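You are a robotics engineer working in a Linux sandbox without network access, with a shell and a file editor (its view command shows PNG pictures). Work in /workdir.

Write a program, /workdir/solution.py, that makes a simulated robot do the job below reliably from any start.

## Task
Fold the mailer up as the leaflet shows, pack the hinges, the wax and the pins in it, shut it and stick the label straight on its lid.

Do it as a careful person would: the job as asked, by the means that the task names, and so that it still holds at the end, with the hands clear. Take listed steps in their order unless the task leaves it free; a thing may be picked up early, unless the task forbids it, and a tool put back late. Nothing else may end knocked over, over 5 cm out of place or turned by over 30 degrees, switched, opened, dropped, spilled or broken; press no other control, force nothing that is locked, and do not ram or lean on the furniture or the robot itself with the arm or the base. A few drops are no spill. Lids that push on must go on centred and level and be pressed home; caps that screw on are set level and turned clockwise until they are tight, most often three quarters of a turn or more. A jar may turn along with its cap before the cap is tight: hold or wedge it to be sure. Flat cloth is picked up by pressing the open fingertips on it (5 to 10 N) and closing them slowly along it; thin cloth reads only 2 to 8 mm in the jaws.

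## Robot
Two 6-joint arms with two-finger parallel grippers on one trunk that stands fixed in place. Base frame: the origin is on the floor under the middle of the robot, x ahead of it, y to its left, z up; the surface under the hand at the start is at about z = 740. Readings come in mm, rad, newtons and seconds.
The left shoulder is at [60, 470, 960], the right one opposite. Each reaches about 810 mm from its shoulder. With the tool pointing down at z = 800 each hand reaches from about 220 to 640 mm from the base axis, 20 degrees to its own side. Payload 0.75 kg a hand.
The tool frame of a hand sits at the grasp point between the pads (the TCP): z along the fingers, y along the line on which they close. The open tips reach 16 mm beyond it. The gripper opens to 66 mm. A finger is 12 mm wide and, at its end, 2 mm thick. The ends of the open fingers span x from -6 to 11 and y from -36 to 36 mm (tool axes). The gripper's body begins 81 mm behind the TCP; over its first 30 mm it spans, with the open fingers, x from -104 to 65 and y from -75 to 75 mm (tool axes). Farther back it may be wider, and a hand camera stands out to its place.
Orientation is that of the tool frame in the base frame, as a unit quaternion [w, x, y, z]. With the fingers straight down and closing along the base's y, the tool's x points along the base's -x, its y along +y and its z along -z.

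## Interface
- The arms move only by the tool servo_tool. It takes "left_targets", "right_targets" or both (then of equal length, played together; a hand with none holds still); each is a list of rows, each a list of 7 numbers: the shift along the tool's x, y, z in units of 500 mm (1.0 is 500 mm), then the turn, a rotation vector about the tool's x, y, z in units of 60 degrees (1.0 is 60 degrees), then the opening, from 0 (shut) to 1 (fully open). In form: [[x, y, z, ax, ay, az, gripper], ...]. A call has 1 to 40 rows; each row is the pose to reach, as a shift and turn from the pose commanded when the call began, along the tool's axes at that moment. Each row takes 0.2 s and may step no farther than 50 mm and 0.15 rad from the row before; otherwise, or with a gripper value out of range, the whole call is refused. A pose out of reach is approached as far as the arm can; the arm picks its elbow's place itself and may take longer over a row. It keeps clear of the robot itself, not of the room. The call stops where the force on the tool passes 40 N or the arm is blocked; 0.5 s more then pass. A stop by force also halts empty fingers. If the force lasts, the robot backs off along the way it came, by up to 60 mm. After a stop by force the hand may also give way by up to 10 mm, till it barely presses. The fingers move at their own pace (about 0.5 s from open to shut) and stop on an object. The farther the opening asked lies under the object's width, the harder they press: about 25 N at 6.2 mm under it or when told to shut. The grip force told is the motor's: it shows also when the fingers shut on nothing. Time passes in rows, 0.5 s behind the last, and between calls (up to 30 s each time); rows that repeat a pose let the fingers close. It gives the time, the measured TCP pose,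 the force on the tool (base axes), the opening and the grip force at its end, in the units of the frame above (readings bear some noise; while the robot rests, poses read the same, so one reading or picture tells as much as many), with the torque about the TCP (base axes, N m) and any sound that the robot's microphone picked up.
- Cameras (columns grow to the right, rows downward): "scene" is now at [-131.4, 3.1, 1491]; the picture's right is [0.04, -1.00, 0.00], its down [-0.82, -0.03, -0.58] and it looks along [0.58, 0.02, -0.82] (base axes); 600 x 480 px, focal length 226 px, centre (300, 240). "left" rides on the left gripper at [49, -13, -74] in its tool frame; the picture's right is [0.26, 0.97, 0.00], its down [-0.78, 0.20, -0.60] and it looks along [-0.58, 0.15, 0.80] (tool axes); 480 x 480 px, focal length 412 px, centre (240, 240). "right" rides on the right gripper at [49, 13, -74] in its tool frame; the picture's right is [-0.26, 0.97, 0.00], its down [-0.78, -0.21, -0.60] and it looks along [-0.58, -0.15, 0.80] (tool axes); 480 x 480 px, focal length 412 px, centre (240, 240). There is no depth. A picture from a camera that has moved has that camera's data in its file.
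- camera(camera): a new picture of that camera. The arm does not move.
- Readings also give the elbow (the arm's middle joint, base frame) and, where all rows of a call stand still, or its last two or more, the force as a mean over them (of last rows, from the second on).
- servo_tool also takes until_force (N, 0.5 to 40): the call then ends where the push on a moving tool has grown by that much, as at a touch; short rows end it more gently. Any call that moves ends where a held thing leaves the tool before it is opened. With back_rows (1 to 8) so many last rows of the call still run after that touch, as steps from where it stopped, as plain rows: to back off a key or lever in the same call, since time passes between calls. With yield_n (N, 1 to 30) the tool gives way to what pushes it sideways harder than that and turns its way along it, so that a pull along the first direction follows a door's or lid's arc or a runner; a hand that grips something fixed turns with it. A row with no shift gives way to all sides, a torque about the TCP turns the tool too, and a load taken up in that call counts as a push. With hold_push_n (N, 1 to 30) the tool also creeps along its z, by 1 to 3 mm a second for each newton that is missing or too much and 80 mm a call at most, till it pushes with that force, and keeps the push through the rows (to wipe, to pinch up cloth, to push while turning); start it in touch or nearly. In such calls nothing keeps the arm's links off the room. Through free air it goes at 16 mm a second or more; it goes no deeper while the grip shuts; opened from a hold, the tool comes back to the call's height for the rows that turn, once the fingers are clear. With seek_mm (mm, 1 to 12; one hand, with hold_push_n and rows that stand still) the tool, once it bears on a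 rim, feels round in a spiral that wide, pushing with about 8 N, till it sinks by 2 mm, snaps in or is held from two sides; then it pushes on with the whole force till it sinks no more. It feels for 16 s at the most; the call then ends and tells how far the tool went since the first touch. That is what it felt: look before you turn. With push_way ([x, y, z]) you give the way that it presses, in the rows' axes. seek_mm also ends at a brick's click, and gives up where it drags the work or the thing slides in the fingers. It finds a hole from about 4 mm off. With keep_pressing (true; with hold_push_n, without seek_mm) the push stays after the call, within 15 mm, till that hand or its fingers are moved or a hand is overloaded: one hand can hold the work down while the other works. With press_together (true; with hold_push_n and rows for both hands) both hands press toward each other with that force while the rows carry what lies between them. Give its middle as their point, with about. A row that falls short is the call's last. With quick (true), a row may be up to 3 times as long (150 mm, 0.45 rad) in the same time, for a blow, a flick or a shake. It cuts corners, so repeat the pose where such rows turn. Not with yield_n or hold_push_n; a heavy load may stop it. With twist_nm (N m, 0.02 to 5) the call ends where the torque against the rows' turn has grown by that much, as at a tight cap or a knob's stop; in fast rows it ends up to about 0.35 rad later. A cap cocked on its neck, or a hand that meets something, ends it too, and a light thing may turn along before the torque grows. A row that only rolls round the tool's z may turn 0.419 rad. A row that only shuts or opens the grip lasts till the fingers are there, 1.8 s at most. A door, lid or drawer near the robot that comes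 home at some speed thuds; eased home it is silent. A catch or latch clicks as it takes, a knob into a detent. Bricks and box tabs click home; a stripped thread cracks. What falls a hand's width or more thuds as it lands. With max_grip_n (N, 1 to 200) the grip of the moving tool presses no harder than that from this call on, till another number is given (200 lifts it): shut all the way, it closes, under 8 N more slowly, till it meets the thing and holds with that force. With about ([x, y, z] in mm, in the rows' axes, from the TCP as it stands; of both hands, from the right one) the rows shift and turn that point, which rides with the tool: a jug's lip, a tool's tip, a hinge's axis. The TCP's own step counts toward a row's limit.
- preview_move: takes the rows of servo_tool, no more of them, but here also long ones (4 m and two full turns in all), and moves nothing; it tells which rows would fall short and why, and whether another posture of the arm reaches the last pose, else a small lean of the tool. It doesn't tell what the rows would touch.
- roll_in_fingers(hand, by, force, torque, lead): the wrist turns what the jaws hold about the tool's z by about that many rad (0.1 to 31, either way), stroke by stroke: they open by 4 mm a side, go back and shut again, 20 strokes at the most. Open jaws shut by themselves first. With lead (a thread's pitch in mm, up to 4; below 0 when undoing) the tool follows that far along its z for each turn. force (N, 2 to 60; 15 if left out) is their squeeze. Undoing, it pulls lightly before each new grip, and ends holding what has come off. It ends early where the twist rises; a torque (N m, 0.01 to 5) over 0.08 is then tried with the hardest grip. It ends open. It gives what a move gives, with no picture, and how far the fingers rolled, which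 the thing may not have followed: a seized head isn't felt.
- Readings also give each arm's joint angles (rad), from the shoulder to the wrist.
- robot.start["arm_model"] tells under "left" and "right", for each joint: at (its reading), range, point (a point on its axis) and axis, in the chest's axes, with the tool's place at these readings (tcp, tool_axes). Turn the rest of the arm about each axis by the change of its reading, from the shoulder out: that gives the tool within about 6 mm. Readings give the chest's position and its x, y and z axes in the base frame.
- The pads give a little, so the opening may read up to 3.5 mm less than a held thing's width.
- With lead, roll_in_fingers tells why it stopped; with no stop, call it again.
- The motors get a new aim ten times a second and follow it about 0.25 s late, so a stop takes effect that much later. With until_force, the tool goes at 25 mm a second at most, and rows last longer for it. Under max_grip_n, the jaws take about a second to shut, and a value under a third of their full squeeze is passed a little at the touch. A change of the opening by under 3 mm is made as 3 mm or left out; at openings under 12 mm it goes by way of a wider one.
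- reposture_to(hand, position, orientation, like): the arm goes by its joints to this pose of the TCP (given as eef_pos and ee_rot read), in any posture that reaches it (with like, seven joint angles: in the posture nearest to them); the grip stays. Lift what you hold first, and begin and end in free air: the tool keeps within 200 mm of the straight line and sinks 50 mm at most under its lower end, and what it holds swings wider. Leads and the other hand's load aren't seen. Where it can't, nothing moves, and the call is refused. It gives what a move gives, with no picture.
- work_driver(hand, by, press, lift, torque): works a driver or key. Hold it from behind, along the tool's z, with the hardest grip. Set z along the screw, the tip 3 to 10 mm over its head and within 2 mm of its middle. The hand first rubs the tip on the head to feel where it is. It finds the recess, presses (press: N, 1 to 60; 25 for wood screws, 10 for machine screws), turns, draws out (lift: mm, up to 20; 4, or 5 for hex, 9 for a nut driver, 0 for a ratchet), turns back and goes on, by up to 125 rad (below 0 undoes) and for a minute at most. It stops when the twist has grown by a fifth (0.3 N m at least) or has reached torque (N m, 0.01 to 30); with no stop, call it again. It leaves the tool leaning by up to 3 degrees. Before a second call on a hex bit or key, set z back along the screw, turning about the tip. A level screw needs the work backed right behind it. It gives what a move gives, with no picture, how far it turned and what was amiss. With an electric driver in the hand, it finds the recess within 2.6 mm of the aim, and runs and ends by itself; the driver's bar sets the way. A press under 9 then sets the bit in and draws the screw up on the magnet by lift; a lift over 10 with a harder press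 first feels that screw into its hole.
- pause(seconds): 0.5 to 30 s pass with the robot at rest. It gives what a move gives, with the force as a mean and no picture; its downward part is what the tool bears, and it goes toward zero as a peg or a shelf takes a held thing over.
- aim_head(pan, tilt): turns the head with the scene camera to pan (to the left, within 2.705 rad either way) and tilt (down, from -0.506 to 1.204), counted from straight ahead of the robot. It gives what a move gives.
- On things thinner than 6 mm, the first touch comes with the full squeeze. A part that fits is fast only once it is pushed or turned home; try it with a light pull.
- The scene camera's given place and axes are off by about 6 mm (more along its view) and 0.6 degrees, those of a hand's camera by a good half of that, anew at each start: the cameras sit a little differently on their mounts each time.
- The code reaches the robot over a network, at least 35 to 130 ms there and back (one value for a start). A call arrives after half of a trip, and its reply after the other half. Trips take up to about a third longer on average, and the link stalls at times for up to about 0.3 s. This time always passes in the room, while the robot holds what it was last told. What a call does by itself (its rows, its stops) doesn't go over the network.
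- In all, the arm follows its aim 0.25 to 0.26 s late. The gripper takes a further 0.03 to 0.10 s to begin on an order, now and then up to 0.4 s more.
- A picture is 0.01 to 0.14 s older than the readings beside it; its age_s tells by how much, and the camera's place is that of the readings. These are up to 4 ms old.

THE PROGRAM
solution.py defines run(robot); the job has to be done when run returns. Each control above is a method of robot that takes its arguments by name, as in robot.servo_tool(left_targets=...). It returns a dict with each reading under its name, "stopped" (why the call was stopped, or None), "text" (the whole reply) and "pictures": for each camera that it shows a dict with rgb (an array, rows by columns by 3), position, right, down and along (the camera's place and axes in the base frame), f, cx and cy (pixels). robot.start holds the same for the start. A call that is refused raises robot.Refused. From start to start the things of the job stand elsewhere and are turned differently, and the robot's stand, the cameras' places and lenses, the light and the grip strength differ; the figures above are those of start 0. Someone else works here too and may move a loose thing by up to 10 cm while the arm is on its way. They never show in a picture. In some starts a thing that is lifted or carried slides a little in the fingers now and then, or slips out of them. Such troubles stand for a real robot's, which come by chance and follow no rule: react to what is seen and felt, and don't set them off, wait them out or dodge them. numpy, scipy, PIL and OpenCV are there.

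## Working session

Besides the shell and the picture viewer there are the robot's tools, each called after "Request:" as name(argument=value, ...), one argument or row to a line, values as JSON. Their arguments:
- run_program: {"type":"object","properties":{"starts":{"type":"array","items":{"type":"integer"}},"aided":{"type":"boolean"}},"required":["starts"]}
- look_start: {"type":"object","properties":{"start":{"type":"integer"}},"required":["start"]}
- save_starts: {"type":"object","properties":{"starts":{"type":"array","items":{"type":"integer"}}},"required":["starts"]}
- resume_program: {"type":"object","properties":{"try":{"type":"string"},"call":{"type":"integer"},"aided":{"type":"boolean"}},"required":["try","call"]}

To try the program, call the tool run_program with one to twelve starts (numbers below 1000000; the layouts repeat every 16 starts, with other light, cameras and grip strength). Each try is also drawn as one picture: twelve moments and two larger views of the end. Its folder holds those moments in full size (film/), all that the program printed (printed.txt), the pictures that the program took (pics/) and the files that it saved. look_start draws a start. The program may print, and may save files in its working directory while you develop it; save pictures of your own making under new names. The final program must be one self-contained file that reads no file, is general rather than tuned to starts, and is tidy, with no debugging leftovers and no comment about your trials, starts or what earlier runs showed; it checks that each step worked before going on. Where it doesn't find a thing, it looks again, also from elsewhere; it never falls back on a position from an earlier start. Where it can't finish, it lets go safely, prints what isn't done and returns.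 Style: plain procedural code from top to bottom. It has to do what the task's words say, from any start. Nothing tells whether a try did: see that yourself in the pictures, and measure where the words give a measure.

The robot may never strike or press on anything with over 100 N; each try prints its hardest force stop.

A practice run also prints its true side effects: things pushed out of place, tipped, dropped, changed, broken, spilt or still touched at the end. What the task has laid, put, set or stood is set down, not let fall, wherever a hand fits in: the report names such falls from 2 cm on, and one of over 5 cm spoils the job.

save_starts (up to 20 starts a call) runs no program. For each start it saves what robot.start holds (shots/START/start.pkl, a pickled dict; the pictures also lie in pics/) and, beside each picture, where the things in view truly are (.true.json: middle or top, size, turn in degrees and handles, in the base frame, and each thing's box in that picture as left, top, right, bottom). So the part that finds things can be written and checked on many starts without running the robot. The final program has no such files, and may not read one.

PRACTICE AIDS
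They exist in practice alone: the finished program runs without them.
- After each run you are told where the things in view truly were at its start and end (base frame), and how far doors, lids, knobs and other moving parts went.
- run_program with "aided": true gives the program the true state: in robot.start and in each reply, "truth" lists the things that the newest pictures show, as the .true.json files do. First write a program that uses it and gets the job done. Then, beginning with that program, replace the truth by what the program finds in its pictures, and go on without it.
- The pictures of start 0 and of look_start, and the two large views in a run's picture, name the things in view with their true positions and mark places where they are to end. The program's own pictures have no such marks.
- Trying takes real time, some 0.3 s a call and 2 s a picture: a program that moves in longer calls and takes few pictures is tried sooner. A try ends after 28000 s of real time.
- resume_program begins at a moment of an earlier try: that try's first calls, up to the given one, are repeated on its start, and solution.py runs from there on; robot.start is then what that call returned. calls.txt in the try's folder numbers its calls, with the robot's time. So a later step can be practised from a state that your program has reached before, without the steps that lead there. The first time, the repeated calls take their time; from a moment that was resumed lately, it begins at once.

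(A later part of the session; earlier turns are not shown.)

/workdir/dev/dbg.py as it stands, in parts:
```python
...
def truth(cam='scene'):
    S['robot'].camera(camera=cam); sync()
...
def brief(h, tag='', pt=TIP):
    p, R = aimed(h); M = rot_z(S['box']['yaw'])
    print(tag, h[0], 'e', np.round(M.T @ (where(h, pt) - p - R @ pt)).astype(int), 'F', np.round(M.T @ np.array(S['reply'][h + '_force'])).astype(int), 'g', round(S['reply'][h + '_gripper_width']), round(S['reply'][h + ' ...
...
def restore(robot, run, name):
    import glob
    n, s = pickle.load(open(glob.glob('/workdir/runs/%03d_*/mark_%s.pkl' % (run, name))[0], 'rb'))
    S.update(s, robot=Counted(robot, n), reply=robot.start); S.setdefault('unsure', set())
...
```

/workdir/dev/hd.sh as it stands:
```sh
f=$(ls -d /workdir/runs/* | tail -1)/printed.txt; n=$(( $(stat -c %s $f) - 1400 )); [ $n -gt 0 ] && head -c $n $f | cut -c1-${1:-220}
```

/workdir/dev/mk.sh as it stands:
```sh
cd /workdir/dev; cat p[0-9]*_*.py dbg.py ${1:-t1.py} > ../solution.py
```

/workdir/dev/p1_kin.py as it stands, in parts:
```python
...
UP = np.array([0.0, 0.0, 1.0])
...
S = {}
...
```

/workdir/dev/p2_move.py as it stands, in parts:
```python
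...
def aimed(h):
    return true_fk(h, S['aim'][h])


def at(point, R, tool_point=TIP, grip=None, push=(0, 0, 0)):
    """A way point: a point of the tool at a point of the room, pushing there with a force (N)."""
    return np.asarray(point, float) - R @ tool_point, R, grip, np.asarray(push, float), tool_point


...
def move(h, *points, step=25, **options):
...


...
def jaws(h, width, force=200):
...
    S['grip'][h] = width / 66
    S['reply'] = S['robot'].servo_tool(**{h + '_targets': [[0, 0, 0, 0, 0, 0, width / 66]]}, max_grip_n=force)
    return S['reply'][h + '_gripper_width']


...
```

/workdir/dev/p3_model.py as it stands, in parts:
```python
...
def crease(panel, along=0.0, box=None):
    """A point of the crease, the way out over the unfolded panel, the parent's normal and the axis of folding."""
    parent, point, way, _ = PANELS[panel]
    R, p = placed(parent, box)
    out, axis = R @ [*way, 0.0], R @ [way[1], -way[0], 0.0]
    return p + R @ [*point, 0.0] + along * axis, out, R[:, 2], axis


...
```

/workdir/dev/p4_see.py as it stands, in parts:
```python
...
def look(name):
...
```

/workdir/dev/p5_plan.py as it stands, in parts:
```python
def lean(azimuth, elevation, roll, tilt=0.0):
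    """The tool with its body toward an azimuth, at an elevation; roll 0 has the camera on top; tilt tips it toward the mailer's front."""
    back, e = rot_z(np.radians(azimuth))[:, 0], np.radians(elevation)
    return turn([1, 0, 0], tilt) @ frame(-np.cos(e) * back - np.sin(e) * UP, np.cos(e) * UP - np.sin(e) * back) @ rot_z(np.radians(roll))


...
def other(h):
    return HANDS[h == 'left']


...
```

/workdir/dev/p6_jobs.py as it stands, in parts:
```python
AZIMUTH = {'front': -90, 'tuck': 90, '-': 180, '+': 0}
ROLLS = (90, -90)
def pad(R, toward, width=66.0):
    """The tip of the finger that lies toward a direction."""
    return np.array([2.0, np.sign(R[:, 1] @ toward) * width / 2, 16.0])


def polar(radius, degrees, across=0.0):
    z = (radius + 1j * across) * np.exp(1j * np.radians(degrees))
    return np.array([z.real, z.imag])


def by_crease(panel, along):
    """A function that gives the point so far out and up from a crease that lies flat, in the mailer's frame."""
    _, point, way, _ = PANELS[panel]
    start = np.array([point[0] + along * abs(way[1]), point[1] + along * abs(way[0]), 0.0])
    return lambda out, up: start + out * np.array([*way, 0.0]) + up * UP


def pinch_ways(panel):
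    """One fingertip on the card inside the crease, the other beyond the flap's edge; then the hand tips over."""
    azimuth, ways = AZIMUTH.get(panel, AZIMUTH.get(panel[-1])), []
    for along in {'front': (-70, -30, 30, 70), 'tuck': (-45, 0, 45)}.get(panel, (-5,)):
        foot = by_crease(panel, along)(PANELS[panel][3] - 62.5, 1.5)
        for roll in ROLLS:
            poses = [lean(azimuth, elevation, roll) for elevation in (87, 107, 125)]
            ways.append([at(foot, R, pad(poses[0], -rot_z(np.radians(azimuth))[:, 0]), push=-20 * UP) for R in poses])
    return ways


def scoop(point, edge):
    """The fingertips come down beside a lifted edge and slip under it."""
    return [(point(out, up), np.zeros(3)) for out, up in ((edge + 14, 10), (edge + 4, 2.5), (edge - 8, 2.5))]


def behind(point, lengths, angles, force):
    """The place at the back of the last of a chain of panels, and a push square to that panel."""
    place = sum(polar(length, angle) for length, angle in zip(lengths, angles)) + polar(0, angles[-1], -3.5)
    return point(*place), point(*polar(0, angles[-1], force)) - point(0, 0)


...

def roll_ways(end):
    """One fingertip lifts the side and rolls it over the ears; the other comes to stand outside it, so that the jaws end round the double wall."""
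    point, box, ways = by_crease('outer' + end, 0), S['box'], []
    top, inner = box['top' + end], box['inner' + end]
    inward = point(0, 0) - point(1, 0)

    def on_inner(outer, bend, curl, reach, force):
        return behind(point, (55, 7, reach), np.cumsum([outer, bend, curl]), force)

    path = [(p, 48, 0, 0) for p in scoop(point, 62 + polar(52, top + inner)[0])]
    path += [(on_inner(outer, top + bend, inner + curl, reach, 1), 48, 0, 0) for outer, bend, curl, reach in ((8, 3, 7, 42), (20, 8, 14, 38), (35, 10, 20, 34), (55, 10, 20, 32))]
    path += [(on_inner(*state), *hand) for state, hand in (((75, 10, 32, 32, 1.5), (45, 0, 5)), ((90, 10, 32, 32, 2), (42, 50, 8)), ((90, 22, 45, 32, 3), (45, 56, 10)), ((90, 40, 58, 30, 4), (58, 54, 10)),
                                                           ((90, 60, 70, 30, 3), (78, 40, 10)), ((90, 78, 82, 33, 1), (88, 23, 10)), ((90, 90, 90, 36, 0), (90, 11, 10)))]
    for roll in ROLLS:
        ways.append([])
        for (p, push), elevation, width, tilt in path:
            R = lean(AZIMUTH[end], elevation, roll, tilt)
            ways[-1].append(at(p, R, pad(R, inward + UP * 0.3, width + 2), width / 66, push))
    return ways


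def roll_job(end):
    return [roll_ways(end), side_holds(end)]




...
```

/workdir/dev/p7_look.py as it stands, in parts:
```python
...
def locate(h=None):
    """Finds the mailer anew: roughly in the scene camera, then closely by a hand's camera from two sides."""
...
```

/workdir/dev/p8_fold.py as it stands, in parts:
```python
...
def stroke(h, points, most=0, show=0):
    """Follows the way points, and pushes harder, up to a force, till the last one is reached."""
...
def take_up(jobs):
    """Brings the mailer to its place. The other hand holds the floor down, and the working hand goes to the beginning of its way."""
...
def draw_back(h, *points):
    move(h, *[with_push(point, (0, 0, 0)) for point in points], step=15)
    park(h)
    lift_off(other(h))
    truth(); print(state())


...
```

```bash
cd /workdir/dev; python3 - <<'E'
p='p6_jobs.py'; s=open(p).read()
a=s.index("    path += [(on_inner(outer, top + bend"); b=s.index("    for roll in ROLLS:\n        ways.append([])\n        for (p, push)")
s=s[:a]+'''    path += [(on_inner(outer, top + bend, inner + curl, reach, 1), 48, 0, 0) for outer, bend, curl, reach in ((5, 5, 10, 42), (14, 12, 19, 39), (32, 12, 20, 37), (56, 8, 14, 37))]
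    path += [(on_inner(*state), *hand) for state, hand in (((75, 8, 28, 37, 1.5), (45, 0, 5)), ((90, 10, 32, 38, 2), (45, 52, 8)), ((90, 15, 55, 40, 2.5), (50, 56, 10)), ((90, 16, 88, 40, 3), (68, 48, 10)),
                                                           ((90, 18, 112, 41, 3), (85, 39, 10)), ((90, 25, 125, 42, 2), (90, 30, 10)))]
'''+s[b:]
open(p,'w').write(s)
E
cat > t1.py <<'E'
def run(robot):
    restore(robot, 48, 'roll')
    h, points, _ = take_up([roll_job('-')])
    stroke(h, points[1:], show=4)
    p, R = aimed(h); out = crease('outer-')[1]
    print(jaws(h, 0)); truth(); brief(h, 'squeezed')
    move(h, at(p + 9 * out - 4 * UP, R, np.zeros(3))); truth(); brief(h, 'moved')
    move(h, at(p + 9 * out - 8 * UP, R, np.zeros(3))); truth(); brief(h, 'down')
    look(h); look(other(h))
    jaws(h, 22); truth(); brief(h, 'open')
    draw_back(h, at(p + 9 * out + 60 * UP, R, np.zeros(3)))
    locate()
E
sh mk.sh
```

```text
(no output)
```

Request:
resume_program(
  try="048_start7",
  call=412,
  aided=true,
)

```text
start 7: the program ran to its end; ended at 1109 s after 42 calls; force stops 0; side effects: none; picture: runs/049_start7/film.png
truly, at the start (base frame, mm): mailer middle [365.0, 29.0, 741.0], turned -107.0 degrees; hinges middle [320.0, 397.0, 753.0], turned -41.0 degrees; mailer inside top [369.0, 28.0, 743.0], turned -107.0 degrees; wax middle [482.0, 465.0, 750.0], turned -83.0 degrees; pins middle [619.0, 186.0, 752.0], turned 80.0 degrees; label middle [417.0, -301.0, 815.0], turned -75.0 degrees; mailer left inner wall middle [420.0, 207.0, 741.0], turned to 0.0 degrees (shut 90.0, open 0.0); mailer left wall top middle [411.0, 179.0, 741.0], turned to 0.0 degrees (shut 90.0, open 0.0); mailer left front ear middle [324.0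, 166.0, 741.0], turned to -0.0 degrees (shut 90.0, open 0.0); mailer left outer wall middle [402.0, 149.0, 741.0], turned to -0.0 degrees (shut 90.0, open 0.0); mailer right front ear middle [253.0, -61.0, 741.0], turned to -0.0 degrees (shut 90.0, open 0.0); mailer right outer wall middle [327.0, -92.0, 741.0], turned to -0.0 degrees (shut 90.0, open 0.0); mailer front wall middle [287.0, 53.0, 741.0], turned to 0.0 degrees (shut 90.0, open 0.0); mailer right wall top middle [318.0, -121.0, 741.0], turned to 0.0 degrees (shut 90.0, open 0.0); mailer left back ear middle [477.0, 118.0, 741.0], turned to 0.0 degrees (shut 90.0, open 0.0); mailer right inner wall middle [309.0, -150.0, 741.0], turned to 0.0 degrees (shut 90.0, open 0.0)
truly, at the end (base frame, mm): mailer middle [345.0, 51.0, 741.0], turned -106.0 degrees; hinges middle [519.0, 587.0, 753.0], turned 0.0 degrees; mailer inside top [349.0, 50.0, 743.0], turned -106.0 degrees; pins middle [400.0, 488.0, 752.0], turned 180.0 degrees; label middle [418.0, -300.0, 815.0], turned -75.0 degrees; mailer right front ear middle [253.0, -46.0, 766.0], turned to -7.2 degrees (shut 90.0, open 0.0); mailer front wall middle [287.0, 68.0, 768.0], turned to 76.8 degrees (shut 90.0, open 0.0); mailer right outer wall middle [311.0, -70.0, 742.0], turned to 0.1 degrees (shut 90.0, open 0.0); mailer right wall top middle [303.0, -100.0, 742.0], turned to 0.4 degrees (shut 90.0, open 0.0); mailer right lid wing middle [420.0, -81.0, 829.0], turned to 0.1 degrees (shut 90.0, open 0.0); mailer right inner wall middle [295.0, -127.0, 751.0], turned to 19.5 degrees (shut 90.0, open 0.0); mailer left front ear middle [335.0, 152.0, 772.0], turned to 90.7 degrees (shut 90.0, open 0.0); mailer lid middle [449.0, 22.0, 829.0],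 turned to -35.9 degrees (shut 90.0, open 0.0); mailer back wall middle [404.0, 35.0, 768.0], turned to 76.0 degrees (shut 90.0, open 0.0); mailer right back ear middle [381.0, -80.0, 765.0], turned to -24.3 degrees (shut 90.0, open 0.0); mailer left inner wall middle [386.0, 198.0, 811.0], turned to 16.2 degrees (shut 90.0, open 0.0)
truly, parts that move: mailer left inner wall turns from 90 (shut) to 0 (open) degrees: 0 at the start, 0 to 18.2 on the way, 16.2 at the end; mailer left wall top turns from 90 (shut) to 0 (open) degrees: 0 at the start, -9.4 to 1.9 on the way, 1.3 at the end; mailer left front ear turns from 90 (shut) to 0 (open) degrees: -0 at the start, -20.1 to 153.2 on the way, 90.7 at the end; mailer left outer wall turns from 90 (shut) to 0 (open) degrees: -0 at the start, -0 to 91.2 on the way, 46.9 at the end; mailer right front ear turns from 90 (shut) to 0 (open) degrees: -0 at the start, -20.1 to -0 on the way, -7.2 at the end; mailer right outer wall turns from 90 (shut) to 0 (open) degrees: -0 at the start, -0 to 0.2 on the way, 0.1 at the end; mailer front wall turns from 90 (shut) to 0 (open) degrees: 0 at the start, 0 to 143.5 on the way, 76.8 at the end; mailer right wall top turns from 90 (shut) to 0 (open) degrees: 0 at the start, 0 to 0.8 on the way, 0.4 at the end
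0 l e [-3 -2 -4] F [-1  1  2] g 56 0 (346 53 -106 t0) front:77 back:76 lid:-36 tuck:20 fear-:91 bear-:88 outer-:79 inner-:18 fear+:-7 bear+:-24 inner+:20
1 l e [-9  1 -4] F [-4 -4  2] g 48 1 (346 53 -106 t0) front:77 back:76 lid:-36 tuck:20 fear-:91 bear-:88 outer-:72 inner-:15 fear+:-7 bear+:-24 inner+:20
2 l e [-12   3  -3] F [-4 -5  2] g 40 0 (346 53 -106 t0) front:77 back:76 lid:-36 tuck:20 fear-:91 bear-:88 outer-:72 inner-:15 fear+:-7 bear+:-24 inner+:20
3 l e [-10   4   2] F [-5 -9  8] g 31 1 (346 53 -106 t0) front:77 back:76 lid:-36 tuck:20 fear-:91 bear-:88 outer-:76 inner-:16 fear+:-7 bear+:-24 inner+:20
end 2.0 N l e [-10   4   2] F [-5 -9  8] g 31 1 (346 53 -106 t0) front:77 back:76 lid:-36 tuck:20 fear-:91 bear-:88 outer-:76 inner-:16 fear+:-7 bear+:-24 inner+:20
1.8
squeezed l e [-10   5   4] F [ -7 -10  14] g 2 33 (346 53 -106 t0) front:77 back:76 lid:-36 tuck:20 fear-:94 bear-:94 outer-:91 top-:-9 inner-:3 fear+:-7 bear+:-24 inner+:20
moved l e [-2  5  9] F [1 4 8] g 2 33 (346 53 -106 t0) front:77 back:76 lid:-36 tuck:20 fear-:91 bear-:90 outer-:90 top-:-9 inner-:3 fear+:-7 bear+:-24 inner+:20
down l e [-2  5 13] F [-5 -5 26] g 2 34 (346 53 -106 t0) front:77 back:76 lid:-36 tuck:20 fear-:91 bear-:90 outer-:90 top-:-9 inner-:3 fear+:-7 bear+:-24 inner+:20
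open l e [-3  6 11] F [-5 -4 22] g 23 3 (346 53 -106 t0) front:77 back:76 lid:-36 tuck:20 fear-:91 bear-:90 outer-:76 inner-:17 fear+:-7 bear+:-24 inner+:20
(345 51 -106 t0) front:77 back:76 lid:-36 tuck:20 fear-:91 bear-:88 outer-:78 inner-:16 fear+:-7 bear+:-24 inner+:20
seen [1.3 1.  0.6] 180 0.62 0.13
seen [1.3 1.2 0.6] 158 0.67 0.24
```

```bash
sh /workdir/dev/hd.sh
```

```text
0 l e [-3 -2 -4] F [-1  1  2] g 56 0 (346 53 -106 t0) front:77 back:76 lid:-36 tuck:20 fear-:91 bear-:88 outer-:79 inner-:18 fear+:-7 bear+:-24 inner+:20
1 l e [-9  1 -4] F [-4 -4  2] g 48 1 (346 53 -106 t0) front:77 back:76 lid:-3
```

```bash
cd /workdir/dev; python3 - <<'E'
p='p6_jobs.py'; s=open(p).read()
a=s.index("def roll_ways"); b=s.index("def roll_job")
s=s[:a]+'''def roll_ways(end):
    """One fingertip lifts the side and rolls it over the ears; the other comes to stand outside it, so that the jaws end round the double wall."""
    point, top, inner = by_crease('outer' + end, 0), S['box']['top' + end], S['box']['inner' + end]
    # Angles of outer wall, top and inner wall; the fingertip's reach up the inner wall and its push; the hand's elevation, opening and tilt.
    stages = np.array([(5, top + 5, inner + 10, 42, 1, 48, 0, 0), (14, top + 12, inner + 19, 38, 1, 48, 0, 0), (32, top + 12, inner + 20, 33, 1, 48, 0, 0),
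                       (56, top + 8, inner + 14, 32, 1, 48, 20, 0), (75, 8, max(inner + 10, 28), 32, 1.5, 46, 38, 4), (90, 10, max(inner + 14, 32), 33, 2, 45, 52, 8), (90, 15, 60, 35, 2.5, 50, 54, 10),
                       (90, 16, 88, 38, 3, 68, 48, 10), (90, 18, 112, 40, 3, 85, 39, 10), (90, 25, 125, 42, 2, 90, 30, 10)])
    stages = np.vstack([stages[:1]] + [np.linspace(a, b, int(abs(b[6] - a[6]) / 4.5) + 2)[1:] for a, b in zip(stages, stages[1:])])
    path = [(place, 48, 0, 0) for place in scoop(point, 62 + polar(52, top + inner)[0])]
    path += [(behind(point, (55, 7, stage[3]), np.cumsum(stage[:3]), stage[4]), *stage[5:]) for stage in stages]
    ways = []
    for roll in ROLLS:
        poses = [lean(AZIMUTH[end], elevation, roll, tilt) for _, elevation, _, tilt in path]
        ways.append([at(p, R, pad(R, point(0, 0.3) - point(1, 0), width + 2), width / 66, push) for ((p, push), _, width, _), R in zip(path, poses)])
    return ways


'''+s[b:]
open(p,'w').write(s)
E
cat > t1.py <<'E'
def run(robot):
    restore(robot, 48, 'roll')
    h, points, _ = take_up([roll_job('-')]); print(len(points))
    for a, b in ((1, 11), (11, 19), (19, 22), (22, 25), (25, 99)):
        stroke(h, points[a:b])
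    p, R = aimed(h); out = crease('outer-')[1]
    print(jaws(h, 0)); truth(); brief(h, 'squeezed')
    move(h, at(p + 9 * out - 4 * UP, R, np.zeros(3))); truth(); brief(h, 'moved')
    move(h, at(p + 9 * out - 8 * UP, R, np.zeros(3))); truth(); brief(h, 'down')
    look(h); look(other(h))
    jaws(h, 22); truth(); brief(h, 'open')
    draw_back(h, at(p + 9 * out + 60 * UP, R, np.zeros(3)))
    locate()
E
sh mk.sh
```

```text
(no output)
```

Request:
resume_program(
  try="048_start7",
  call=412,
  aided=true,
)

```text
start 7: the program ran to its end; ended at 1111 s after 42 calls; force stops 0; side effects: none; picture: runs/050_start7/film.png
truly, at the start (base frame, mm): mailer middle [365.0, 29.0, 741.0], turned -107.0 degrees; hinges middle [320.0, 397.0, 753.0], turned -41.0 degrees; mailer inside top [369.0, 28.0, 743.0], turned -107.0 degrees; wax middle [482.0, 465.0, 750.0], turned -83.0 degrees; pins middle [619.0, 186.0, 752.0], turned 80.0 degrees; label middle [417.0, -301.0, 815.0], turned -75.0 degrees; mailer left inner wall middle [420.0, 207.0, 741.0], turned to 0.0 degrees (shut 90.0, open 0.0); mailer left wall top middle [411.0, 179.0, 741.0], turned to 0.0 degrees (shut 90.0, open 0.0); mailer left front ear middle [324.0, 166.0, 741.0], turned to -0.0 degrees (shut 90.0, open 0.0); mailer left outer wall middle [402.0, 149.0, 741.0], turned to -0.0 degrees (shut 90.0, open 0.0); mailer right front ear middle [253.0, -61.0, 741.0], turned to -0.0 degrees (shut 90.0, open 0.0); mailer right outer wall middle [327.0, -92.0, 741.0], turned to -0.0 degrees (shut 90.0, open 0.0); mailer front wall middle [287.0, 53.0, 741.0], turned to 0.0 degrees (shut 90.0, open 0.0); mailer right wall top middle [318.0, -121.0, 741.0], turned to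 0.0 degrees (shut 90.0, open 0.0); mailer left back ear middle [477.0, 118.0, 741.0], turned to 0.0 degrees (shut 90.0, open 0.0); mailer right inner wall middle [309.0, -150.0, 741.0], turned to 0.0 degrees (shut 90.0, open 0.0)
truly, at the end (base frame, mm): mailer middle [346.0, 54.0, 741.0], turned -106.0 degrees; hinges middle [519.0, 587.0, 753.0], turned 0.0 degrees; mailer inside top [350.0, 53.0, 743.0], turned -106.0 degrees; pins middle [400.0, 488.0, 752.0], turned 180.0 degrees; label middle [418.0, -300.0, 815.0], turned -75.0 degrees; mailer right front ear middle [254.0, -43.0, 767.0], turned to -7.2 degrees (shut 90.0, open 0.0); mailer front wall middle [289.0, 70.0, 768.0], turned to 78.4 degrees (shut 90.0, open 0.0); mailer right outer wall middle [312.0, -68.0, 742.0], turned to 0.1 degrees (shut 90.0, open 0.0); mailer right lid wing middle [418.0, -77.0, 831.0], turned to 0.1 degrees (shut 90.0, open 0.0); mailer right wall top middle [304.0, -97.0, 742.0], turned to 0.4 degrees (shut 90.0, open 0.0); mailer right inner wall middle [296.0, -125.0, 751.0], turned to 19.5 degrees (shut 90.0, open 0.0); mailer lid middle [446.0, 26.0, 831.0], turned to -35.9 degrees (shut 90.0, open 0.0); mailer left front ear middle [337.0, 156.0, 772.0], turned to 88.3 degrees (shut 90.0, open 0.0); mailer back wall middle [404.0, 38.0, 769.0], turned to 78.3 degrees (shut 90.0, open 0.0); mailer right back ear middle [381.0, -77.0, 765.0], turned to -24.3 degrees (shut 90.0, open 0.0); mailer left inner wall middle [377.0, 165.0, 808.0], turned to 70.9 degrees (shut 90.0, open 0.0)
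truly, parts that move: mailer left inner wall turns from 90 (shut) to 0 (open) degrees: 0 at the start, 0 to 125.6 on the way, 70.9 at the end; mailer left wall top turns from 90 (shut) to 0 (open) degrees: 0 at the start, 0 to 39.5 on the way, 16.8 at the end; mailer left front ear turns from 90 (shut) to 0 (open) degrees: -0 at the start, -0 to 100.2 on the way, 88.3 at the end; mailer left outer wall turns from 90 (shut) to 0 (open) degrees: -0 at the start, -0 to 92.5 on the way, 50.7 at the end; mailer right front ear turns from 90 (shut) to 0 (open) degrees: -0 at the start, -7.2 to -0 on the way, -7.2 at the end; mailer right outer wall turns from 90 (shut) to 0 (open) degrees: -0 at the start, -0 to 0.1 on the way, 0.1 at the end; mailer front wall turns from 90 (shut) to 0 (open) degrees: 0 at the start, 0 to 78.4 on the way, 78.4 at the end; mailer right wall top turns from 90 (shut) to 0 (open) degrees: 0 at the start, 0 to 0.4 on the way, 0.4 at the end
29
end 1.0 N l e [2 1 4] F [-1  2 -3] g 20 0 (346 53 -106 t0) front:77 back:76 lid:-36 tuck:20 fear-:91 bear-:88 outer-:57 top-:9 inner-:31 fear+:-7 bear+:-24 inner+:20
end 1.9 N l e [ 3 -4  0] F [0 2 3] g 49 0 (346 53 -106 t0) front:77 back:76 lid:-36 tuck:20 fear-:91 bear-:89 outer-:89 top-:7 inner-:28 fear+:-7 bear+:-24 inner+:20
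end 2.8 N l e [ 0 -2 -1] F [-2 -1  0] g 51 1 (346 53 -106 t0) front:77 back:76 lid:-36 tuck:20 fear-:100 bear-:100 outer-:92 top-:22 inner-:64 fear+:-7 bear+:-24 inner+:20
end 3.0 N l e [-7  2 -2] F [-2 -4  3] g 42 1 (346 53 -106 t0) front:77 back:76 lid:-36 tuck:20 fear-:89 bear-:88 outer-:86 top-:22 inner-:106 fear+:-7 bear+:-24 inner+:20
end 2.0 N l e [-2  3  3] F [ 1 -6  5] g 31 1 (346 53 -106 t0) front:77 back:76 lid:-36 tuck:20 fear-:90 bear-:90 outer-:90 top-:21 inner-:126 fear+:-7 bear+:-24 inner+:20
20.4
squeezed l e [-3  3  2] F [-2 -5  6] g 20 33 (346 54 -106 t0) front:77 back:77 lid:-36 tuck:20 fear-:90 bear-:90 outer-:90 top-:30 inner-:125 fear+:-7 bear+:-24 inner+:20
moved l e [5 3 7] F [3 4 4] g 18 33 (346 54 -106 t0) front:78 back:77 lid:-36 tuck:20 fear-:90 bear-:90 outer-:90 top-:35 inner-:124 fear+:-7 bear+:-24 inner+:20
down l e [ 4  3 10] F [-2 -5 19] g 16 33 (346 54 -106 t0) front:78 back:78 lid:-36 tuck:20 fear-:90 bear-:90 outer-:90 top-:39 inner-:124 fear+:-7 bear+:-24 inner+:20
open l e [6 1 3] F [3 1 5] g 22 2 (346 54 -106 t0) front:78 back:78 lid:-36 tuck:20 fear-:90 bear-:90 outer-:90 top-:36 inner-:123 fear+:-7 bear+:-24 inner+:20
(346 54 -106 t0) front:78 back:78 lid:-36 tuck:20 fear-:88 bear-:90 outer-:51 top-:17 inner-:71 fear+:-7 bear+:-24 inner+:20
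seen [1.3 0.7 0.7] 182 0.65 0.28
seen [1.3 0.6 0.7] 176 0.7 0.41
```

```bash
sh /workdir/dev/hd.sh
```

```text
29
end 1.0 N l e [2 1 4] F [-1  2 -3] g 20 0 (346 53 -106 t0) front:77 back:76 lid:-36 tuck:20 fear-:91 bear-:88 outer-:57 top-:9 inner-:31 fear+:-7 bear+:-24 inner+:20
end 1.9 N l e [ 3 -4  0] F [0 2 3] g 49 0 (346 53 -106 t0) front:77 back:76 lid:-36 tuck:20 fear-:91 bear-:89 outer-:89 top-:7 inner-:2
```

```bash
cd /workdir; ls; ls dev; wc -l dev/p*.py dev/dbg.py dev/t1.py; cat dev/t1.py; ls runs | tail -5; ls runs/050*/ runs/050*/pics | head -60
```

```text
all_scene.png
dev
m.png
m2.png
pics
runs
shots
solution.py
start0
base0.py
c1.py
c2.py
cal1.py
cals.pkl
clr.py
dbg.py
err0.py
err1.py
err2.py
fit0.py
fits.pkl
geo.py
hd.sh
kin.py
mk.sh
mont.py
off.py
old_p3.txt
p1_kin.py
p2_move.py
p3_model.py
p4_see.py
p5_plan.py
p6_jobs.py
p7_look.py
p8_fold.py
p9_pack.py
stiff.py
t0.py
t1.py
top.py
v1.py
v2.py
v3.py
v4.py
v5.py
v6.py
v7.py
  137 dev/p1_kin.py
  141 dev/p2_move.py
   75 dev/p3_model.py
  204 dev/p4_see.py
  105 dev/p5_plan.py
  144 dev/p6_jobs.py
   67 dev/p7_look.py
  171 dev/p8_fold.py
   60 dev/p9_pack.py
   41 dev/dbg.py
   13 dev/t1.py
 1158 total
def run(robot):
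    restore(robot, 48, 'roll')
    h, points, _ = take_up([roll_job('-')]); print(len(points))
    for a, b in ((1, 11), (11, 19), (19, 22), (22, 25), (25, 99)):
        stroke(h, points[a:b])
    p, R = aimed(h); out = crease('outer-')[1]
    print(jaws(h, 0)); truth(); brief(h, 'squeezed')
    move(h, at(p + 9 * out - 4 * UP, R, np.zeros(3))); truth(); brief(h, 'moved')
    move(h, at(p + 9 * out - 8 * UP, R, np.zeros(3))); truth(); brief(h, 'down')
    look(h); look(other(h))
    jaws(h, 22); truth(); brief(h, 'open')
    draw_back(h, at(p + 9 * out + 60 * UP, R, np.zeros(3)))
    locate()
046_start7
047_start7
048_start7
049_start7
050_start7
runs/050_start7/:
calls.txt
film
film.png
pics
printed.txt
solution.py

runs/050_start7/pics:
470_left.json
470_left.png
484_scene.json
484_scene.png
486_scene.json
486_scene.png
488_scene.json
488_scene.png
490_scene.json
490_scene.png
492_scene.json
492_scene.png
494_scene.json
494_scene.png
496_scene.json
496_scene.png
498_scene.json
498_scene.png
499_left.json
499_left.png
500_right.json
500_right.png
502_scene.json
502_scene.png
506_scene.json
506_scene.png
510_left.json
510_left.png
512_left.json
512_left.png
```

```bash
cd /workdir; cat dev/p1_kin.py dev/p2_move.py dev/p3_model.py
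```

```text
import numpy as np
import cv2
from scipy.ndimage import map_coordinates
from scipy.optimize import least_squares
from scipy.spatial.transform import Rotation as Rot

HANDS = ('left', 'right')
SIDE = {'left': 1, 'right': -1}
TABLE = 740.0
UP = np.array([0.0, 0.0, 1.0])
DOWN = np.diag([-1.0, 1.0, -1.0])
JOINTS = [0, 1, 3, 4, 5, 6]
STIFFNESS = np.array([50.0, 265.0, 227.0, 14.0, 40.0, 10.0])
TIP = np.array([2.0, 0.0, 16.0])
BODY = np.array([(x, y, z) for xs, ys, zs in (((-18, 25), (-76, 76), (-100, -76)), ((62,), (-25, 25), (-92, -74)), ((-108,), (-28, 28), (-138, -98)), ((-25, 29), (-58, 58), (-48,)))
                 for x in xs for y in ys for z in zs], float)
S = {}


class Failed(Exception):
    pass


class Bumped(Exception):
    pass


def unit(v):
    v = np.asarray(v, float)
    return v / np.linalg.norm(v)


def expm(v):
    return cv2.Rodrigues(np.asarray(v, float))[0]


def logm(R):
    return Rot.from_matrix(R).as_rotvec()


def turn(axis, degrees):
    return expm(unit(axis) * np.radians(degrees))


def rot_y(a):
    c, s, R = np.cos(a), np.sin(a), np.zeros(np.shape(a) + (3, 3))
    R[..., 1, 1], R[..., 0, 0], R[..., 2, 2], R[..., 0, 2], R[..., 2, 0] = 1, c, c, s, -s
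    return R


def rot_z(a):
    c, s, R = np.cos(a), np.sin(a), np.zeros(np.shape(a) + (3, 3))
    R[..., 2, 2], R[..., 0, 0], R[..., 1, 1], R[..., 1, 0], R[..., 0, 1] = 1, c, c, s, -s
    return R


def wrap(a, period=2 * np.pi):
    return (a + period / 2) % period - period / 2


def frame(z, x_hint):
    z = unit(z)
    x = unit(np.asarray(x_hint, float) - z * np.dot(x_hint, z))
    return np.array([x, np.cross(z, x), z]).T


def shoulder(h):
    return np.array([60.0, 470.0 * SIDE[h], 960.0])


def fk(h, q):
    s = -SIDE[h]
    upper = rot_z(s * q[0]) @ rot_y(q[1])
    fore = upper @ rot_y(q[2])
    R = fore @ rot_z(s * q[3]) @ rot_y(q[4]) @ rot_z(s * q[5])
    return shoulder(h) + upper @ [59.55, 0, 300] + 300 * fore[:, 2] + 200 * R[:, 2], R


def ik(h, p, R, like=None):
    """Joint angles for one pose or an array of poses; with like, the solution nearest to those angles."""
    s = -SIDE[h]
    x, y, z = np.moveaxis(p - 200 * R[..., 2] - shoulder(h), -1, 0)
    upper, crank = np.hypot(59.55, 300), np.arctan2(59.55, 300)
    bend = np.arccos(np.clip((x * x + y * y + z * z - upper ** 2 - 300 ** 2) / (600 * upper), -1, 1))
    waist = np.arctan2(y, x)
    lean = np.arctan2(np.hypot(x, y), z) - np.arctan2(300 * np.sin(bend), upper + 300 * np.cos(bend)) - crank
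    W = (rot_z(waist) @ rot_y(lean + bend + crank)).swapaxes(-1, -2) @ R
    a, b, c = np.arctan2(W[..., 1, 2], W[..., 0, 2]), np.arccos(np.clip(W[..., 2, 2], -1, 1)), np.arctan2(W[..., 2, 1], -W[..., 2, 0])
    q = np.stack([s * waist, lean, bend + crank, s * a, b, s * c], -1)
    if like is None:
        return q
    both = [q, q * [1, 1, 1, 1, -1, 1] + [0, 0, 0, np.pi, 0, np.pi]]
    return min((like + wrap(x - like) for x in both), key=lambda x: np.abs(x - like).sum())


def true_fk(h, q, cal=None):
    """The tool's real pose at these joint readings; cal holds joint zeros, shoulder and camera mount errors."""
    cal = S['cal'][h] if cal is None else cal
    p, R = fk(h, q + cal[:6])
    B = expm(cal[9:12])
    return B @ (p - shoulder(h)) + shoulder(h) + cal[6:9], B @ R


def true_ik(h, p, R, like=None):
    cal = S['cal'][h]
    B = expm(cal[9:12])
    near = None if like is None else like + cal[:6]
    return ik(h, B.T @ (p - shoulder(h) - cal[6:9]) + shoulder(h), B.T @ R, near) - cal[:6]


def read_pose(reply, h):
    w, x, y, z = reply[h + '_ee_rot']
    return np.array(reply[h + '_eef_pos'], float), Rot.from_quat([x, y, z, w]).as_matrix()


def joints(h, reply=None):
    reply = S['reply'] if reply is None else reply
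    return ik(h, *read_pose(reply, h), np.array(reply[h + '_joint angles'])[JOINTS])


def where(h, point=TIP):
    p, R = true_fk(h, joints(h))
    return p + R @ point


def jacobian(h, q, point=np.zeros(3)):
    """How a point of the tool moves (mm) and the tool turns for each joint's radian."""
    s = -SIDE[h]
    upper = rot_z(s * q[0]) @ rot_y(q[1])
    fore = upper @ rot_y(q[2])
    rolled = fore @ rot_z(s * q[3])
    p, R = fk(h, q)
    elbow, wrist = shoulder(h) + upper @ [59.55, 0, 300], p - 200 * R[:, 2]
    axes = np.array([s * UP, upper[:, 1], upper[:, 1], s * fore[:, 2], rolled[:, 1], s * R[:, 2]])
    pivots = np.array([shoulder(h), shoulder(h), elbow, wrist, wrist, wrist])
    return np.vstack([np.cross(axes, p + R @ point - pivots).T, axes.T])


def begin(robot):
    S.update(robot=robot, reply=robot.start, cal={'scene': np.zeros(6)}, places=[], unsure=set(), dice=np.random.default_rng(1), sent={}, aim={}, grip={}, push={}, way={}, sag={}, lag={}, mount={})
    for h in HANDS:
        p, R = read_pose(robot.start, h)
        pic = robot.start['pictures'][h]
        S['cal'][h] = np.zeros(18)
        S['sent'][h] = (p, R)
        S['aim'][h] = joints(h)
        S['grip'][h] = 1.0
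        S['push'][h] = np.zeros(3)
        S['way'][h] = np.zeros(6)
        S['sag'][h] = np.radians([0, 0.35, -0.05, 0, 0.1, 0])
        S['lag'][h] = np.radians([0.1, 0.8, 0.5, 0.15, 0.28, 0.15])
        S['mount'][h] = (R.T @ (pic['position'] - p), R.T @ pic_axes(pic))


def pic_axes(pic):
    return Rot.from_matrix(np.array([pic['right'], pic['down'], pic['along']]).T).as_matrix()


def aimed(h):
    return true_fk(h, S['aim'][h])


def at(point, R, tool_point=TIP, grip=None, push=(0, 0, 0)):
    """A way point: a point of the tool at a point of the room, pushing there with a force (N)."""
    return np.asarray(point, float) - R @ tool_point, R, grip, np.asarray(push, float), tool_point


def trace(h, points, step, after=None):
    """Rows of joint angles, opening and extra deflection along straight lines through the way points."""
    q, grip, push = after[:3] if after else (S['aim'][h], S['grip'][h], S['push'][h])
    p, R = true_fk(h, q)
    rows = []
    for p1, R1, grip1, push1, tool_point in points:
        spin = logm(R.T @ R1)
        a, b = p + R @ tool_point, p1 + R1 @ tool_point
        n = int(np.ceil(max(1, np.linalg.norm(b - a) / step, np.linalg.norm(spin) / min(0.11, step / 120), np.linalg.norm(push1 - push) / 4)))
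        grip = grip if grip1 is None else grip1
        for t in np.arange(1, n + 1) / n:
            Rt, force = R @ expm(spin * t), push + (push1 - push) * t
            q = true_ik(h, a + (b - a) * t - Rt @ tool_point, Rt, q)
            rows.append((q, grip, force, jacobian(h, q, tool_point)[:3].T @ force / 1000 / STIFFNESS))
        p, R, push = p1, R1, push1
    return rows


def play(h, rows, **options):
    """Sends rows to an arm, leading each joint by the lag that its friction causes."""
    (p0, R0), q0, way, steps = S['sent'][h], S['aim'][h], S['way'][h], []
    for (q, grip, force, deflection), (next_q, *_) in zip(rows, rows[1:] + rows[-1:]):
        way = np.clip(way + ((next_q - q0) / np.radians(0.02) if force.any() else (q - q0) / np.radians(0.06)), -1, 1)
        p, R = fk(h, q + way * S['lag'][h] - S['sag'][h] + deflection)
        spin = logm(R0.T @ R)
        n = int(max(np.linalg.norm(p - p0) / 48, np.linalg.norm(spin) / 0.145)) + 1
        steps += [(p0 + (p - p0) * t, R0 @ expm(spin * t), float(grip)) for t in np.arange(1, n + 1) / n]
        p0, R0, q0 = p, R, q
    S['aim'][h], S['way'][h], S['grip'][h], S['push'][h] = q, way, grip, force
    for first in range(0, len(steps), 40):
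        (p0, R0), part = S['sent'][h], steps[first:first + 40]
        targets = [[*map(float, R0.T @ (p - p0) / 500), *map(float, logm(R0.T @ R) / np.radians(60)), grip] for p, R, grip in part]
        S['reply'] = reply = S['robot'].servo_tool(**{h + '_targets': targets}, **options)
        S['sent'][h] = part[-1][:2]
        if reply['stopped'] or 'short by' in reply['text']:
            return halted(h, reply)
    return True


def halted(h, reply):
    """After a stop the hands' commands are their measured poses. A touch that was asked for is no bump."""
    print('STOP', reply['stopped'], [x for x in reply['text'].split('\n') if 'short' in x])
    for hand in HANDS if reply['stopped'] else [h]:
        if hand == h or hand in reply['stopped']:
            S['sent'][hand], S['aim'][hand], S['push'][hand] = read_pose(reply, hand), joints(hand), np.zeros(3)
        S['unsure'].add(hand)
    if 'limit' in (reply['stopped'] or '') or 'blocked' in (reply['stopped'] or ''):
        raise Bumped(reply['stopped'])
    return False


def move(h, *points, step=25, **options):
    return play(h, trace(h, points, step), **options)


def settle(h, tolerance=0.8, tries=3):
    """In free air: steers the joints on to their aim."""
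    goal, sag = S['aim'][h], S['sag'][h]
    for k in range(tries):
        q = joints(h)
        if np.linalg.norm(fk(h, goal)[0] - fk(h, q)[0]) < tolerance:
            break
        short = np.sign(goal - q) == np.sign(S['way'][h])
        S['sag'][h] = S['sag'][h] + np.clip(q - goal, -0.02, 0.02) * short
        S['aim'][h] = q
        play(h, [(goal, S['grip'][h], np.zeros(3), np.zeros(6))])
    S['sag'][h] = sag


def jaws(h, width, force=200):
    """Only opens or shuts the grip, and gives the opening that it comes to."""
    S['grip'][h] = width / 66
    S['reply'] = S['robot'].servo_tool(**{h + '_targets': [[0, 0, 0, 0, 0, 0, width / 66]]}, max_grip_n=force)
    return S['reply'][h + '_gripper_width']


def wait(seconds):
    S['reply'] = S['robot'].pause(seconds=seconds)



def travel(h, *points, height=None, step=25, **options):
    """Rises till the hand is over all that is near, crosses by turning the joints, and comes down through the way points."""
    height = TABLE + (max(rims(S['box'])[0][:, 2].max() - TABLE + 25, 110) if height is None else height)

    def lifted(p, R):
        return p + UP * max(height - (p + np.vstack([BODY, TIP]) @ R.T)[:, 2].min(), 0), R

    p0, R0 = lifted(*aimed(h))
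    rows = trace(h, [at(p0, R0, np.zeros(3))], 30)
    q0, q1 = rows[-1][0], true_ik(h, *lifted(*points[0][:2]))
    n = int(np.ceil(max(1, np.abs(q1 - q0) @ [14, 12, 10, 8, 8, 7.5] * 0.75, np.abs(q1 - q0).max() * 9)))
    grip = S['grip'][h] if points[0][2] is None else points[0][2]
    for t in np.arange(1, n + 1) / n:
        q = q0 + (q1 - q0) * t
        rows.append((true_ik(h, *lifted(*true_fk(h, q)), q), grip, np.zeros(3), np.zeros(6)))
    return play(h, rows + trace(h, points, step, rows[-1]), **options)


def park(h):
    home = at([230, 480 * SIDE[h], 1060], DOWN, grip=1)
    if np.linalg.norm(aimed(h)[0] - home[0]) > 25:
        travel(h, home)
    if h in S['unsure']:
        S['unsure'].remove(h)
        print('sync', h, np.degrees(joints(h) - S['aim'][h]))
        p, R = S['sent'][h] = fk(h, S['aim'][h])
        S['reply'] = S['robot'].reposture_to(hand=h, position=p.tolist(), orientation=np.roll(Rot.from_matrix(R).as_quat(), 1).tolist(), like=np.insert(S['aim'][h], 2, 0).tolist())
        print('sync', h, np.degrees(joints(h) - S['aim'][h]))


# Panels of the blank: parent, a point of the crease (u, v), the way away from the crease, and the panel's length.
PANELS = {'front': ('floor', (0, -54), (0, -1), 55), 'back': ('floor', (0, 54), (0, 1), 55),
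          'lid': ('back', (0, 109), (0, 1), 104.5), 'tuck': ('lid', (0, 213.5), (0, 1), 48.5)}
for end, sign in (('-', -1), ('+', 1)):
    PANELS.update({'front ear' + end: ('front', (95 * sign, -75), (sign, 0), 48), 'back ear' + end: ('back', (95 * sign, 75), (sign, 0), 48),
                   'outer' + end: ('floor', (98 * sign, 0), (sign, 0), 55), 'top' + end: ('outer' + end, (153 * sign, 0), (sign, 0), 7),
                   'inner' + end: ('top' + end, (160 * sign, 0), (sign, 0), 52), 'wing' + end: ('lid', (87 * sign, 173), (sign, 0), 46)})


def placed(panel, box=None):
    """Turn and shift that take a panel's points from the flat layout (u, v, w over the card's middle) to the room."""
    box = S['box'] if box is None else box
    if panel == 'floor':
        return rot_z(box['yaw']), np.array([box['x'], box['y'], TABLE + 1.5])
    parent, point, way, _ = PANELS[panel]
    R, p = placed(parent, box)
    fold, point = expm(np.radians(box[panel]) * np.array([way[1], -way[0], 0])), np.array([*point, 0.0])
    return R @ fold, p + R @ (point - fold @ point)


def spot(panel, u, v, w=0.0, box=None):
    R, p = placed(panel, box)
    return p + R @ [u, v, w]


def crease(panel, along=0.0, box=None):
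    """A point of the crease, the way out over the unfolded panel, the parent's normal and the axis of folding."""
    parent, point, way, _ = PANELS[panel]
    R, p = placed(parent, box)
    out, axis = R @ [*way, 0.0], R @ [way[1], -way[0], 0.0]
    return p + R @ [*point, 0.0] + along * axis, out, R[:, 2], axis


def both_halves(half):
    return half + [(-u, v) for u, v in half[::-1] if u]


SHAPES = {'floor': both_halves([(98, -54), (98, 54)]), 'front': both_halves([(0, -97), (8, -100), (12, -109), (95, -109), (95, -54)]),
          'back': both_halves([(95, 54), (95, 109)]), 'lid': both_halves([(87, 109), (87, 213.5)]),
          'tuck': both_halves([(83, 213.5), (83, 240), (80, 251), (72, 259), (61, 262)])}
for end, sign in (('-', -1), ('+', 1)):
    EAR = [(95, 56), (143, 58), (143, 90), (120, 104), (95, 106)]
    for name, shape in (('back ear', EAR), ('front ear', [(u, -v) for u, v in EAR]), ('outer', [(98, -54), (153, -54), (153, 54), (98, 54)]),
                        ('top', [(153, -51), (160, -51), (160, 51), (153, 51)]),
                        ('inner', [(160, -51), (212, -48), (212, -39), (214, -38), (214, -18), (212, -17), (212, 17), (214, 18), (214, 38), (212, 39), (212, 48), (160, 51)]),
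                        ('wing', [(87, 110), (100, 114), (112, 124), (124, 140), (133, 156), (133, 191), (87, 206)])):
        SHAPES[name + end] = [(u * sign, v) for u, v in shape]


def rim_points(shape, step=4.0):
    """Points along the longer edges of a shape, and the edges' directions there."""
    points, ways = [], []
    for a, b in zip(np.array(shape, float), np.roll(shape, -1, 0)):
        length = np.linalg.norm(b - a)
        for t in np.linspace(2.5, length - 2.5, int(length / step)) if length > 8 else []:
            points.append([*(a + (b - a) * t / length), 0])
            ways.append([*((b - a) / length), 0])
    return np.array(points), np.array(ways)


RIMS = {panel: rim_points(shape) for panel, shape in SHAPES.items()}
RIM_OWNER = np.concatenate([[panel] * len(RIMS[panel][0]) for panel in RIMS])


def rims(box):
    """All rim points of the mailer in the room, with their edges' directions and their panels' normals."""
    poses = {panel: placed(panel, box) for panel in RIMS}
    return (np.vstack([RIMS[k][0] @ R.T + p for k, (R, p) in poses.items()]), np.vstack([RIMS[k][1] @ R.T for k, (R, p) in poses.items()]),
            np.vstack([np.tile(R[:, 2], (len(RIMS[k][0]), 1)) for k, (R, p) in poses.items()]))


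def at_origin(box):
    return dict(box, x=0.0, y=0.0, yaw=0.0)
```

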